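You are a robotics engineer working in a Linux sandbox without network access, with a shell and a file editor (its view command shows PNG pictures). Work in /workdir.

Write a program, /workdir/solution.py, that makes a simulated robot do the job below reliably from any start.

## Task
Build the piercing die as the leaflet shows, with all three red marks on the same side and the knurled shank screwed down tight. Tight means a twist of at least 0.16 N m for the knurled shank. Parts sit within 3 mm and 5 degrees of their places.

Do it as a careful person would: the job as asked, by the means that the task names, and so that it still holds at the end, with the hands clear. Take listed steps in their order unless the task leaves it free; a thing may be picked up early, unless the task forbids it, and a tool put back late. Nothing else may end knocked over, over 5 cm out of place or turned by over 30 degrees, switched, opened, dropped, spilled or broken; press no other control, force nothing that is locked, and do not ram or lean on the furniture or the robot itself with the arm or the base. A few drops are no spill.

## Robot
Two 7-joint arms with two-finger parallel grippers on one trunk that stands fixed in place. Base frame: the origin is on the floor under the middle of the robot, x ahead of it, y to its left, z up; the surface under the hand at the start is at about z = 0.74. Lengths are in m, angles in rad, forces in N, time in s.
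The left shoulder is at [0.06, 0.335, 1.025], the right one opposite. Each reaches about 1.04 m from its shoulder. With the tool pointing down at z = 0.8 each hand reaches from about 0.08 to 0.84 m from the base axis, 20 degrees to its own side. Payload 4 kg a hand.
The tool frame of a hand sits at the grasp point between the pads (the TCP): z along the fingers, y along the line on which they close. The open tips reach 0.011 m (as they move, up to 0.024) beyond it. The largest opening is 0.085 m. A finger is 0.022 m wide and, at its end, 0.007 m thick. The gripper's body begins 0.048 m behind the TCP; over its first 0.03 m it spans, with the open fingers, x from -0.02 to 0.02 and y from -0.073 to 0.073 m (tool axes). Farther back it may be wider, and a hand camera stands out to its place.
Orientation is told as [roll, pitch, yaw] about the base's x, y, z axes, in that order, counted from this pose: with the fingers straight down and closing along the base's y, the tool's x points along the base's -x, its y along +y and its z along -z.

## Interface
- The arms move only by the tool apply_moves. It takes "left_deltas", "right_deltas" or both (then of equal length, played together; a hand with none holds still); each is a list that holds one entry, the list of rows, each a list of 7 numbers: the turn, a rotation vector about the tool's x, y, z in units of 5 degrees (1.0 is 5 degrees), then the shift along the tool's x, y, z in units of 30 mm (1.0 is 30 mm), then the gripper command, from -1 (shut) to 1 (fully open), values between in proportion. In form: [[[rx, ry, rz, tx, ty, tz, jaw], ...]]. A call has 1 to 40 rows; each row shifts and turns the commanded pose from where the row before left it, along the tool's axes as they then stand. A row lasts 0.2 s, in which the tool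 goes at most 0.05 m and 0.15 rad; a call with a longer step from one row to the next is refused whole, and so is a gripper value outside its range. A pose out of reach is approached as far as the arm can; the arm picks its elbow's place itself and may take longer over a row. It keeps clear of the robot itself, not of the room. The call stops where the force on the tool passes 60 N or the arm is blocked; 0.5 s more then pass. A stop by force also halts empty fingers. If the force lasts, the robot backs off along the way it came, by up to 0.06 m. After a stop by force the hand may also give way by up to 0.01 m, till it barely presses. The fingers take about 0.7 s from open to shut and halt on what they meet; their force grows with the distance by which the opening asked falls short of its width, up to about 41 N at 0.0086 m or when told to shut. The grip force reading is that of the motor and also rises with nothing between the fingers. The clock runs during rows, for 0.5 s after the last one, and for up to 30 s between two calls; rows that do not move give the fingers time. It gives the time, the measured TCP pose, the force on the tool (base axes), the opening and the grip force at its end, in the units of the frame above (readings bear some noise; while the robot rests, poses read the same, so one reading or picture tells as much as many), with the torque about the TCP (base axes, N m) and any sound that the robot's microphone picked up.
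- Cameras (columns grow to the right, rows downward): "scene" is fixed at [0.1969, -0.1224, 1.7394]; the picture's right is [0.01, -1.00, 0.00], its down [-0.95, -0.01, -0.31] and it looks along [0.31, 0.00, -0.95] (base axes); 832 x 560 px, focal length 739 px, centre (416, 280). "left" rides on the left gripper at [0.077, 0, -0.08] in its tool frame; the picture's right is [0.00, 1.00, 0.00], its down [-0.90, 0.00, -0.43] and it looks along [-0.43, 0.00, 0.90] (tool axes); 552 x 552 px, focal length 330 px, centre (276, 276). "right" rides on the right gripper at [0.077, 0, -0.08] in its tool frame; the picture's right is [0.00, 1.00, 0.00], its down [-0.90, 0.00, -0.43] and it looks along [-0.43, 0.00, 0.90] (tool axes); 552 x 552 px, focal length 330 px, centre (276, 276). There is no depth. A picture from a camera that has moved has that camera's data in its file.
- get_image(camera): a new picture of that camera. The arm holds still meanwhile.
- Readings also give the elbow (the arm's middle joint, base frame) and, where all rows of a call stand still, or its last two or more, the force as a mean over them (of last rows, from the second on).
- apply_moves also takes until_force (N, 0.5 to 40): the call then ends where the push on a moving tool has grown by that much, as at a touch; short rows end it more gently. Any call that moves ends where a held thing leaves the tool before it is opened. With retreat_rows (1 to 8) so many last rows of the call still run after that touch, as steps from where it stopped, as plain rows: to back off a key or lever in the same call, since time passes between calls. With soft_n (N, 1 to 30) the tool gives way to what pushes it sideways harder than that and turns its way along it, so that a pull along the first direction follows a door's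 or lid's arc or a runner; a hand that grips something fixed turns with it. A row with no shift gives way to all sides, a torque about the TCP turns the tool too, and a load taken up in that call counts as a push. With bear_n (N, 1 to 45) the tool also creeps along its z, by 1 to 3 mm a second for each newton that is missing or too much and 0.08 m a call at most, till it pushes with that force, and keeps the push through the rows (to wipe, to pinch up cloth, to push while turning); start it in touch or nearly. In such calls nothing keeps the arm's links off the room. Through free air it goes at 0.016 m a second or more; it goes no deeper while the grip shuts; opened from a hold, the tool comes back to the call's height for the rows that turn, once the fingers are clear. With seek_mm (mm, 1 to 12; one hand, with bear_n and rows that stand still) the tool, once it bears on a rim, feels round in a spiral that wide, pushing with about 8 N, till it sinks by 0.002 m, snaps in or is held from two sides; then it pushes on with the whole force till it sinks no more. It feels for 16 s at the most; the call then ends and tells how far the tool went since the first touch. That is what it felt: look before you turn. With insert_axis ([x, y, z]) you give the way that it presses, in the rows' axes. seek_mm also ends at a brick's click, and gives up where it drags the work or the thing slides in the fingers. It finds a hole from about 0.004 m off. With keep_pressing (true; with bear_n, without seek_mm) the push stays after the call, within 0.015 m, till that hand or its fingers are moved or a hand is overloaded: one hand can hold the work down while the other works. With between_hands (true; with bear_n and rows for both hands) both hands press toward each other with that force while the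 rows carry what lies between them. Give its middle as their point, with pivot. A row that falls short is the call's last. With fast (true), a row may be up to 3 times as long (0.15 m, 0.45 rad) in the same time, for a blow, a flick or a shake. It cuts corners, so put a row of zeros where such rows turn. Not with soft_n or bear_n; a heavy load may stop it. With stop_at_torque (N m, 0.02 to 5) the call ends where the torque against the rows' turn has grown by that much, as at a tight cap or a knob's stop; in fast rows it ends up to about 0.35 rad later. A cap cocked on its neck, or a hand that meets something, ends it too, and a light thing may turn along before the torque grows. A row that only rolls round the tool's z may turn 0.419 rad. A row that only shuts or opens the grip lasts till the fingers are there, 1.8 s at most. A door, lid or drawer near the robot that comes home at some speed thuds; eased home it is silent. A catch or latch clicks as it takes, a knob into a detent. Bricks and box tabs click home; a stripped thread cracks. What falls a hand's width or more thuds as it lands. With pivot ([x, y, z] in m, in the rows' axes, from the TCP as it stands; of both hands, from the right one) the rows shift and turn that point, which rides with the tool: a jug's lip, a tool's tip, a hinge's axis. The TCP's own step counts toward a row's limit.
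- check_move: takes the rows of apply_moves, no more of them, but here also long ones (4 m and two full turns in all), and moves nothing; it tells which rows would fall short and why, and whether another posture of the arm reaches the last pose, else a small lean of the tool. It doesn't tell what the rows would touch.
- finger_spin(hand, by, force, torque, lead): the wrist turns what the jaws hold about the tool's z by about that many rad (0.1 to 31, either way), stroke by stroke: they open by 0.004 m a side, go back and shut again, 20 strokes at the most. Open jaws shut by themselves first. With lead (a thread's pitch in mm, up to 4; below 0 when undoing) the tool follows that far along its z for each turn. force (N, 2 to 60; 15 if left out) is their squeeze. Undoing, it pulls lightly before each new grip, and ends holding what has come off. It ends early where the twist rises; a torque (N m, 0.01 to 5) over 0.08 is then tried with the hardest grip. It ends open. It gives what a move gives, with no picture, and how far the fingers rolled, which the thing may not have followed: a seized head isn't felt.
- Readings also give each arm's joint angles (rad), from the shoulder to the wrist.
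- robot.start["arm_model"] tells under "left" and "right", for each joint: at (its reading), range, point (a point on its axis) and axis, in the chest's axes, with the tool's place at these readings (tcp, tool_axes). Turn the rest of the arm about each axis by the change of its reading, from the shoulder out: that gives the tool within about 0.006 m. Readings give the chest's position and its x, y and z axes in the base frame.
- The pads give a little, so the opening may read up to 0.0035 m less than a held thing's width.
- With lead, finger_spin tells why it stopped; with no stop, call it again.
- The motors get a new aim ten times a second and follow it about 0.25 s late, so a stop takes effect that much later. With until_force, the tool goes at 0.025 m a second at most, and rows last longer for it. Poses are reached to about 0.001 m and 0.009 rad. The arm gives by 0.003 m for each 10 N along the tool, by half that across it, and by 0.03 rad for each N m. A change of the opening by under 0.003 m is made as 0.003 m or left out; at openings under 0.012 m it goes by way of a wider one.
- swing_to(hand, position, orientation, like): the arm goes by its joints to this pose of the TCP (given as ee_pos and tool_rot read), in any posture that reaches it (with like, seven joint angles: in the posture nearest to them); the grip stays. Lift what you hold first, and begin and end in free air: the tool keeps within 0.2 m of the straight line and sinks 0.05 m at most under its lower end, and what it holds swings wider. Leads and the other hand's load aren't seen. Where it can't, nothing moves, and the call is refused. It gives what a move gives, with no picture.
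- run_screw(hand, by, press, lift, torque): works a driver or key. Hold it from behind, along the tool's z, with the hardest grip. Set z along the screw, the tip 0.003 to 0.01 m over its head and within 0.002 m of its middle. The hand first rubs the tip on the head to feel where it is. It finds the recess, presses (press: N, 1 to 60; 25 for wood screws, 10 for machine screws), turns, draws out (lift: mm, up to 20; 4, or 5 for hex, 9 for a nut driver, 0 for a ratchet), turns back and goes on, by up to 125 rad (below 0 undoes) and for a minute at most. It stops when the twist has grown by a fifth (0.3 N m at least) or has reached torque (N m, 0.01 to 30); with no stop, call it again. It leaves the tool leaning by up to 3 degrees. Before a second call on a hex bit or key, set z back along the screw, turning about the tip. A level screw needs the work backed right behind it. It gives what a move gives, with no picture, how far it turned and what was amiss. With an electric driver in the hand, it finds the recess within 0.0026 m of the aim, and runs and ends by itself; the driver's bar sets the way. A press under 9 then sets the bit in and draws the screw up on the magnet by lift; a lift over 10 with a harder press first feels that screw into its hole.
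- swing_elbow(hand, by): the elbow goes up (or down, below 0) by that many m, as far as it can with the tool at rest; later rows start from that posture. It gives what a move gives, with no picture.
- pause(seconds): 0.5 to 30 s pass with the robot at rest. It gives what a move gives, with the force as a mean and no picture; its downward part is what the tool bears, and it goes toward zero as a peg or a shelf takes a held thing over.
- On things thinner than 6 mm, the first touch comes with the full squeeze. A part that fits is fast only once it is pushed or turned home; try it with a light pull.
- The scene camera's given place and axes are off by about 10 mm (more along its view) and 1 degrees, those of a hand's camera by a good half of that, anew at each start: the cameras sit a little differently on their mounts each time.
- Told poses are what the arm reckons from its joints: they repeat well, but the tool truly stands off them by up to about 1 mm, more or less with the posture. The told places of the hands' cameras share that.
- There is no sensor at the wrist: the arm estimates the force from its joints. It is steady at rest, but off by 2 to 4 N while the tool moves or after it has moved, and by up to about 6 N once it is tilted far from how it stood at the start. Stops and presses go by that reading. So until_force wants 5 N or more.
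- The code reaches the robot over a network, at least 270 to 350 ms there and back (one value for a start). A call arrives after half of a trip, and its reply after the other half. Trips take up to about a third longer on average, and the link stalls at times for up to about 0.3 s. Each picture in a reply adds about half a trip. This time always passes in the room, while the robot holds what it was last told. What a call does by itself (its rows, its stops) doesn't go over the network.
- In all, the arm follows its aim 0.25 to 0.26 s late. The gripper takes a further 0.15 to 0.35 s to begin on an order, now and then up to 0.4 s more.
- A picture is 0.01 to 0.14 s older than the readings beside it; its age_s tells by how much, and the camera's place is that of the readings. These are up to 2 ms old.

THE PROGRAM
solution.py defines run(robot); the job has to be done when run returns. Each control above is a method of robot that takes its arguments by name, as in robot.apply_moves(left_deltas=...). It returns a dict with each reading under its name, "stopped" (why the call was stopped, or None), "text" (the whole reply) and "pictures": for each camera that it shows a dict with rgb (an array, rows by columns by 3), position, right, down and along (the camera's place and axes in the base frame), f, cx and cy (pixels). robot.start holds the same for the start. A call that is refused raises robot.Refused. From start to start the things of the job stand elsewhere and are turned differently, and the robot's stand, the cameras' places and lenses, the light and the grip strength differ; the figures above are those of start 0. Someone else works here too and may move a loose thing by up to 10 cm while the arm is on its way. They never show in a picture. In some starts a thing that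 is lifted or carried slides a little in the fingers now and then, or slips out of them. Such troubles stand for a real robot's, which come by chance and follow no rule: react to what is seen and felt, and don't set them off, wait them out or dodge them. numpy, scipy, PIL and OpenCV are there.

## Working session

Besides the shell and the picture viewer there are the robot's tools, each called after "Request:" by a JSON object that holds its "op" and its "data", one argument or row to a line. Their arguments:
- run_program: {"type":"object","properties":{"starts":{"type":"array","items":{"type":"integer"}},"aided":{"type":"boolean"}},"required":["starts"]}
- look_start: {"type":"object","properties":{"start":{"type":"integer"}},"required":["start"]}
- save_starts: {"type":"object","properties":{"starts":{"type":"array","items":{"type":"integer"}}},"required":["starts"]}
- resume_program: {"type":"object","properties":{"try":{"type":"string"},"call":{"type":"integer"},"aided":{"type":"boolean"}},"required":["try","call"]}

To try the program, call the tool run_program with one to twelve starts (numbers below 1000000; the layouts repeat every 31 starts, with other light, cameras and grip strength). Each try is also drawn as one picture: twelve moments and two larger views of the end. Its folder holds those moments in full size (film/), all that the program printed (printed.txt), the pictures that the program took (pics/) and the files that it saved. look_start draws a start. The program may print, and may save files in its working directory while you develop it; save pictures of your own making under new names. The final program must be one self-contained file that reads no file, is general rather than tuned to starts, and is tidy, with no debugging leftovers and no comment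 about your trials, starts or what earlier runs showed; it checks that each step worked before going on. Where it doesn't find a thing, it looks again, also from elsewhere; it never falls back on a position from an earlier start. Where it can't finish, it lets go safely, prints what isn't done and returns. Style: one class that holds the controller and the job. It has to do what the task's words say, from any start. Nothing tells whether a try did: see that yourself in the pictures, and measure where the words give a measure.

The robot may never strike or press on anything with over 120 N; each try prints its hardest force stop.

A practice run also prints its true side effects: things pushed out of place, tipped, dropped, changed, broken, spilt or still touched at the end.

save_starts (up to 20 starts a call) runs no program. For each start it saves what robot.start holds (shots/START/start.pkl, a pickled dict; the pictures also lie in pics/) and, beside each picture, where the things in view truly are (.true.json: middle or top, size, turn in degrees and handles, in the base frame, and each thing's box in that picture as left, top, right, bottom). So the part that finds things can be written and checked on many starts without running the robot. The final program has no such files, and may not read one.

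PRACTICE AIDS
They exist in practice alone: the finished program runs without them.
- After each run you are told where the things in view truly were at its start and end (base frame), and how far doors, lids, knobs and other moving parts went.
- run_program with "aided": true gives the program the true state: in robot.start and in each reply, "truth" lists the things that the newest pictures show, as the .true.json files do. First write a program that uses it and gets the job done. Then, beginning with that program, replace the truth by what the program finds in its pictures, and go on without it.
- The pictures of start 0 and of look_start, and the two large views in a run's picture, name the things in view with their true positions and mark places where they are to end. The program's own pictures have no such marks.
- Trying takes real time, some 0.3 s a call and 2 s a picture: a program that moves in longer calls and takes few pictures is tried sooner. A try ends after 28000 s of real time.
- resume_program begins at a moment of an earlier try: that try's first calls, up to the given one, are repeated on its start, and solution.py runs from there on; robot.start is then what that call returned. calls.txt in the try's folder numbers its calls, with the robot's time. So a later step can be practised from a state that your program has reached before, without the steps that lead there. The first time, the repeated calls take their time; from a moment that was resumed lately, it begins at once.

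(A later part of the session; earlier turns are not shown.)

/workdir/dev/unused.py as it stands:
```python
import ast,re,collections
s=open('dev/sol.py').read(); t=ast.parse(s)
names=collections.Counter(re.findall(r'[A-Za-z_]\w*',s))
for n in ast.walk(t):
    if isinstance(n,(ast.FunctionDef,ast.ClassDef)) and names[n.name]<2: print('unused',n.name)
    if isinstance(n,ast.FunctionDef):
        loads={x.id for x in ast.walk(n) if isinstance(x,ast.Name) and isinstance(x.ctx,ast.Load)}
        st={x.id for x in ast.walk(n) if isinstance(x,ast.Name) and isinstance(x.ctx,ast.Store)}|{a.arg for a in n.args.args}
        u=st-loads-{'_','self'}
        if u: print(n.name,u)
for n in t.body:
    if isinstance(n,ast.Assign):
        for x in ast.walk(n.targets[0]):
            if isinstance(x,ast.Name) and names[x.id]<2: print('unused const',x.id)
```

View /tmp/m5.png

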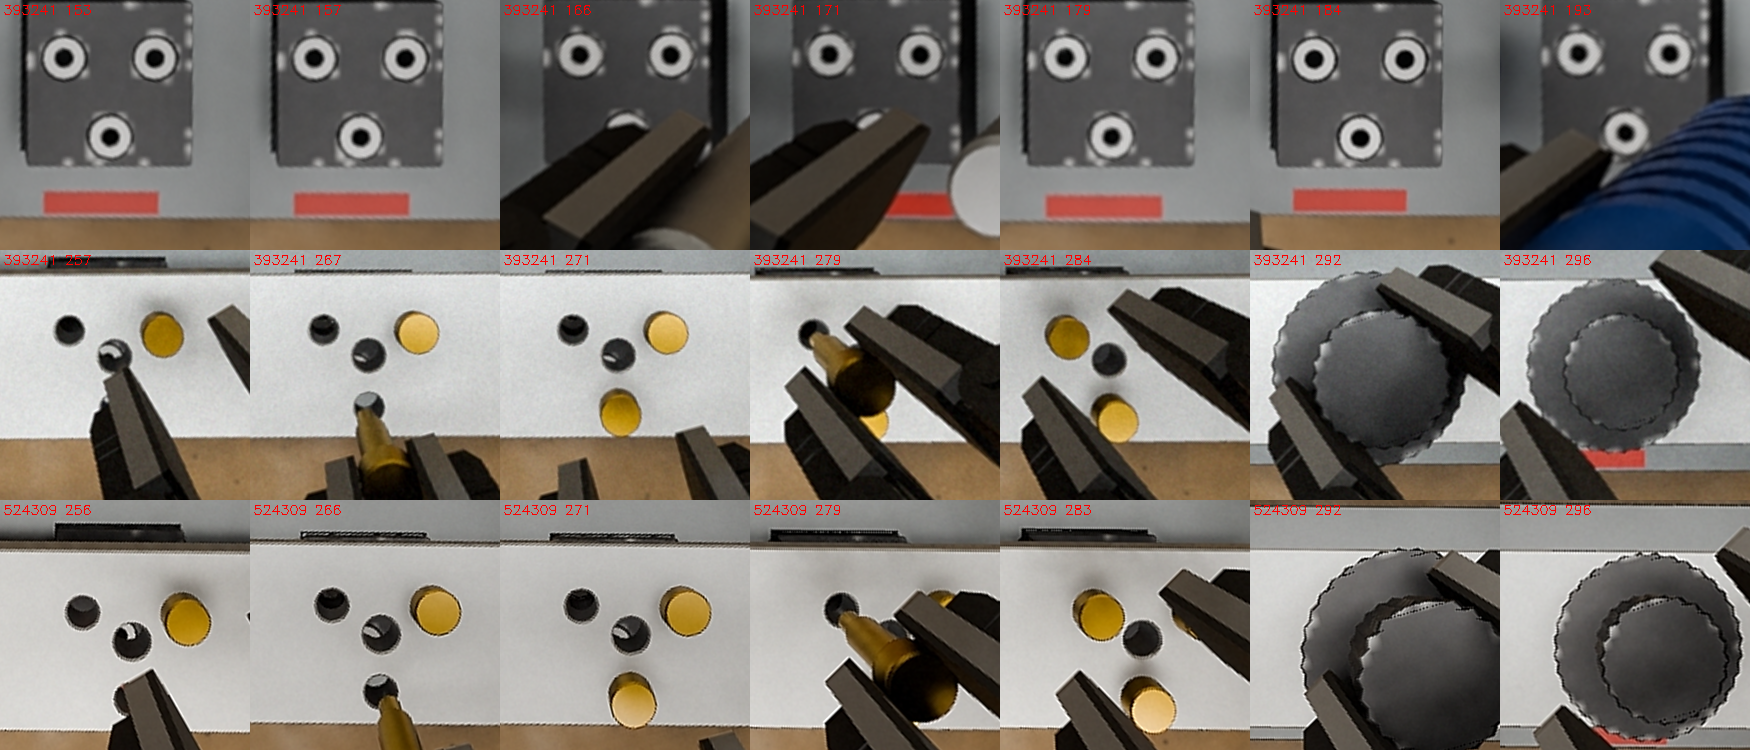

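View /tmp/m6.png

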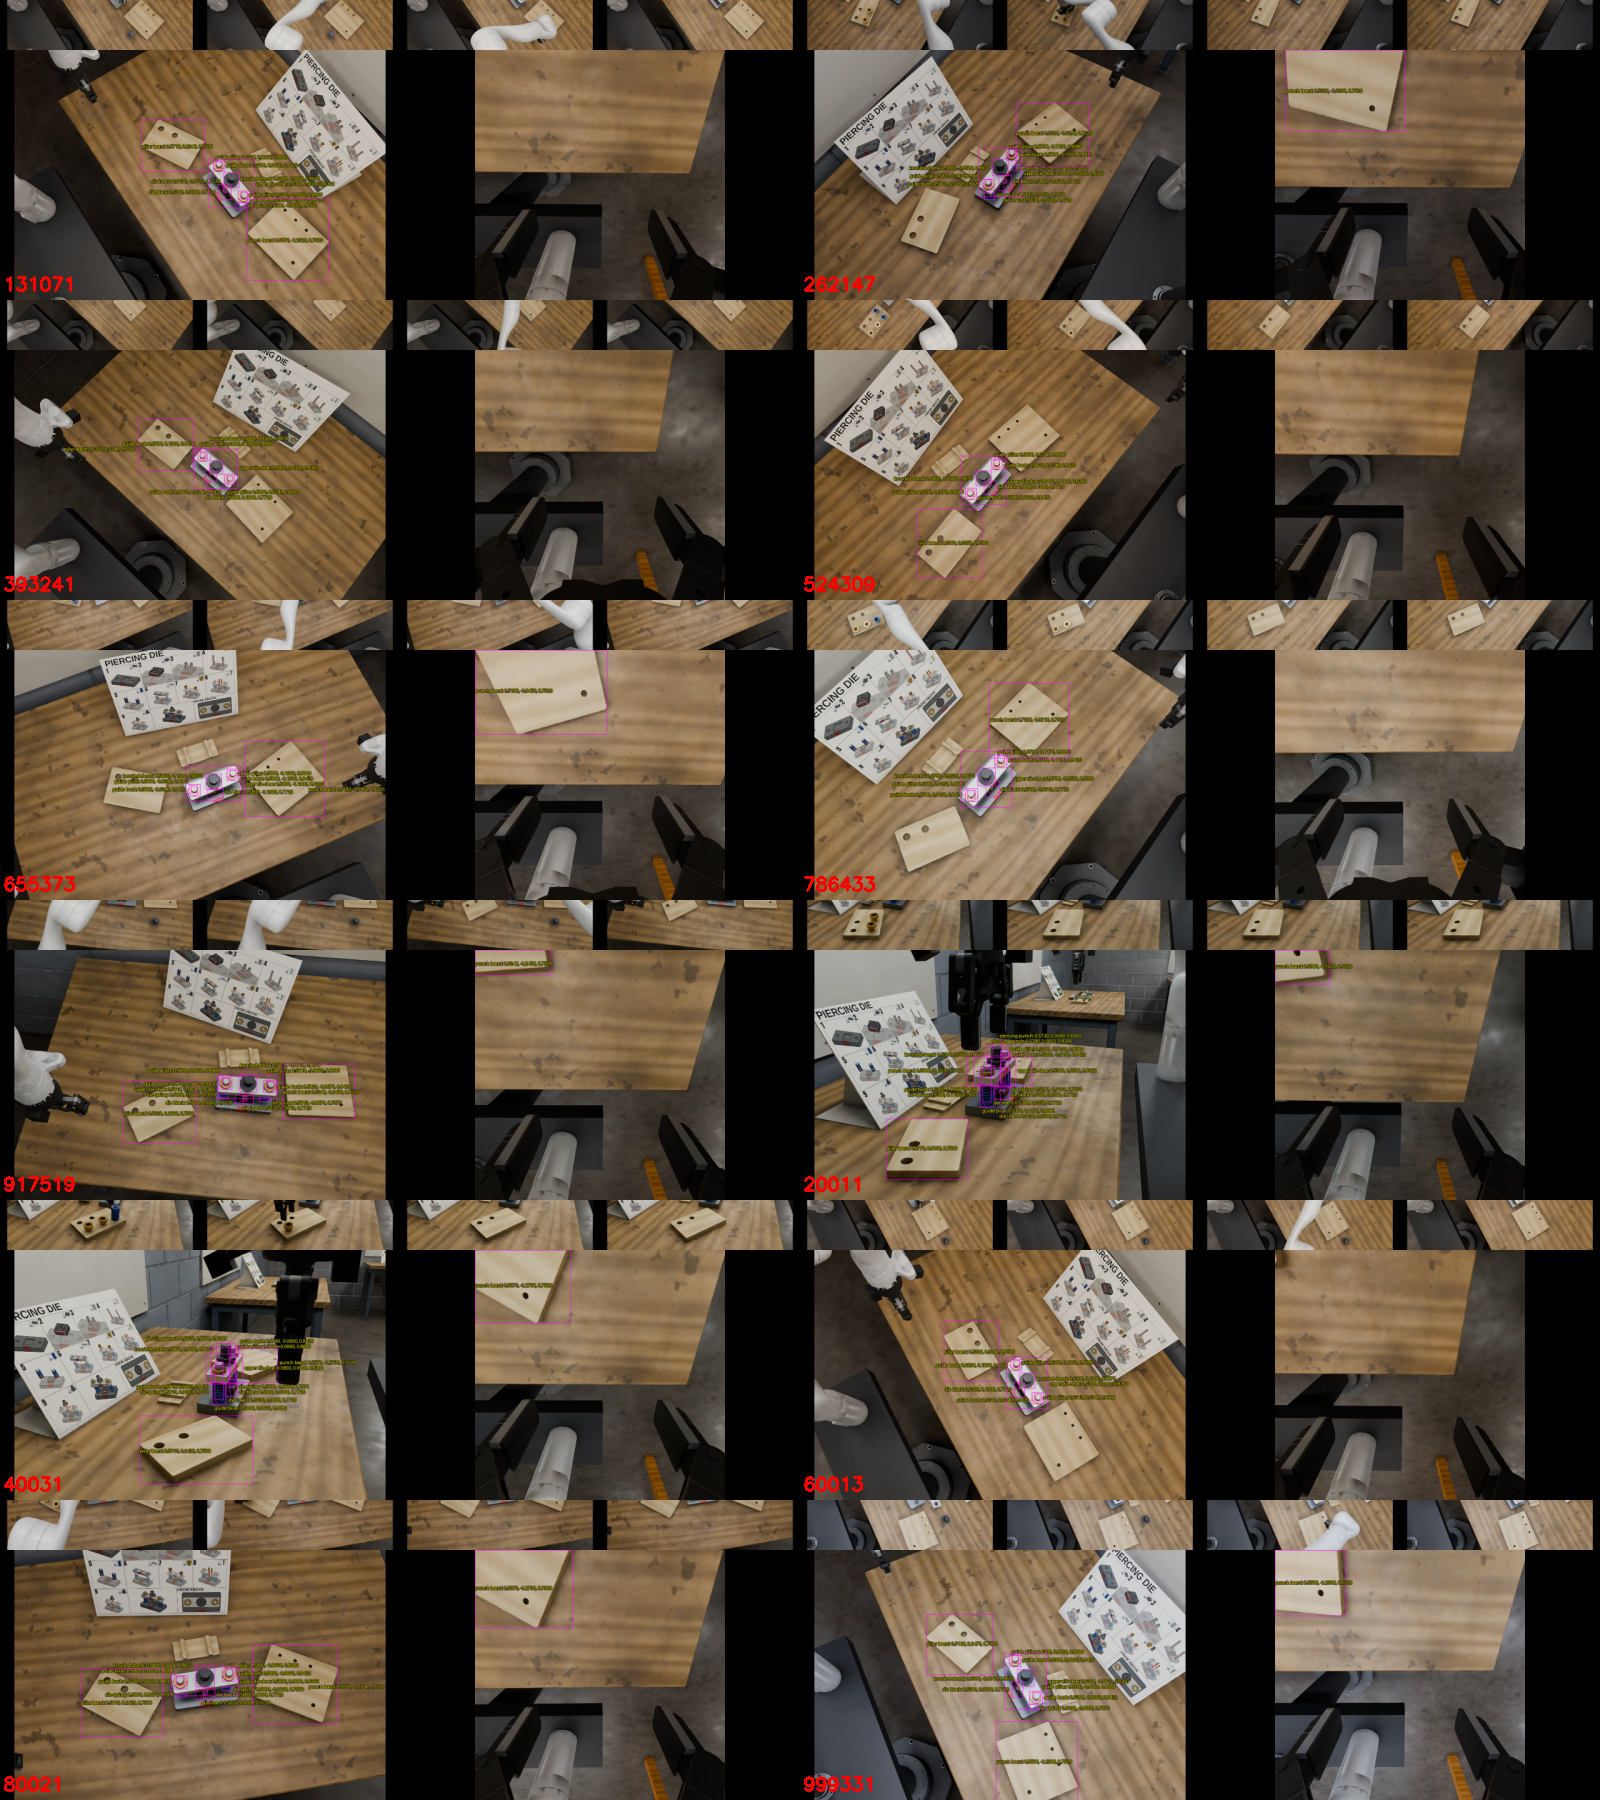

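```bash
cd /workdir; md5sum solution.py runs/031_start*/solution.py | cut -c1-32 | sort | uniq -c; grep -nE "open\(|truth|imwrite|pickle|\.save|debug" solution.py; sed -n 1,22p solution.py; python dev/unused.py 2>&1 | tail -3
```

```text
     13 b9a562ff094457b7b2a3a09b04aac6a5
"""Build the piercing die of the leaflet with a two-armed robot.

Things are found by matching the edges of simple solid models to the pictures of
the hand cameras, whose mounts are calibrated on the lower die shoe. For every
part a grip is planned that reaches both the part and its seat; the part is
looked at again in the fingers, lowered under a force guard and checked by sight.

Lengths are in millimetres and angles in radians; poses are 4 x 4 matrices in the
base frame. A thing's own frame has its origin at its foot and z up, and its x
points away from the red mark.
"""
import itertools
from contextlib import suppress
from types import SimpleNamespace as Record

import cv2
import numpy as np
from numpy.linalg import inv as inverse, norm
from scipy.spatial.transform import Rotation

TABLE = 740.0
UP = np.array([0.0, 0.0, 1.0])
unused __init__
```

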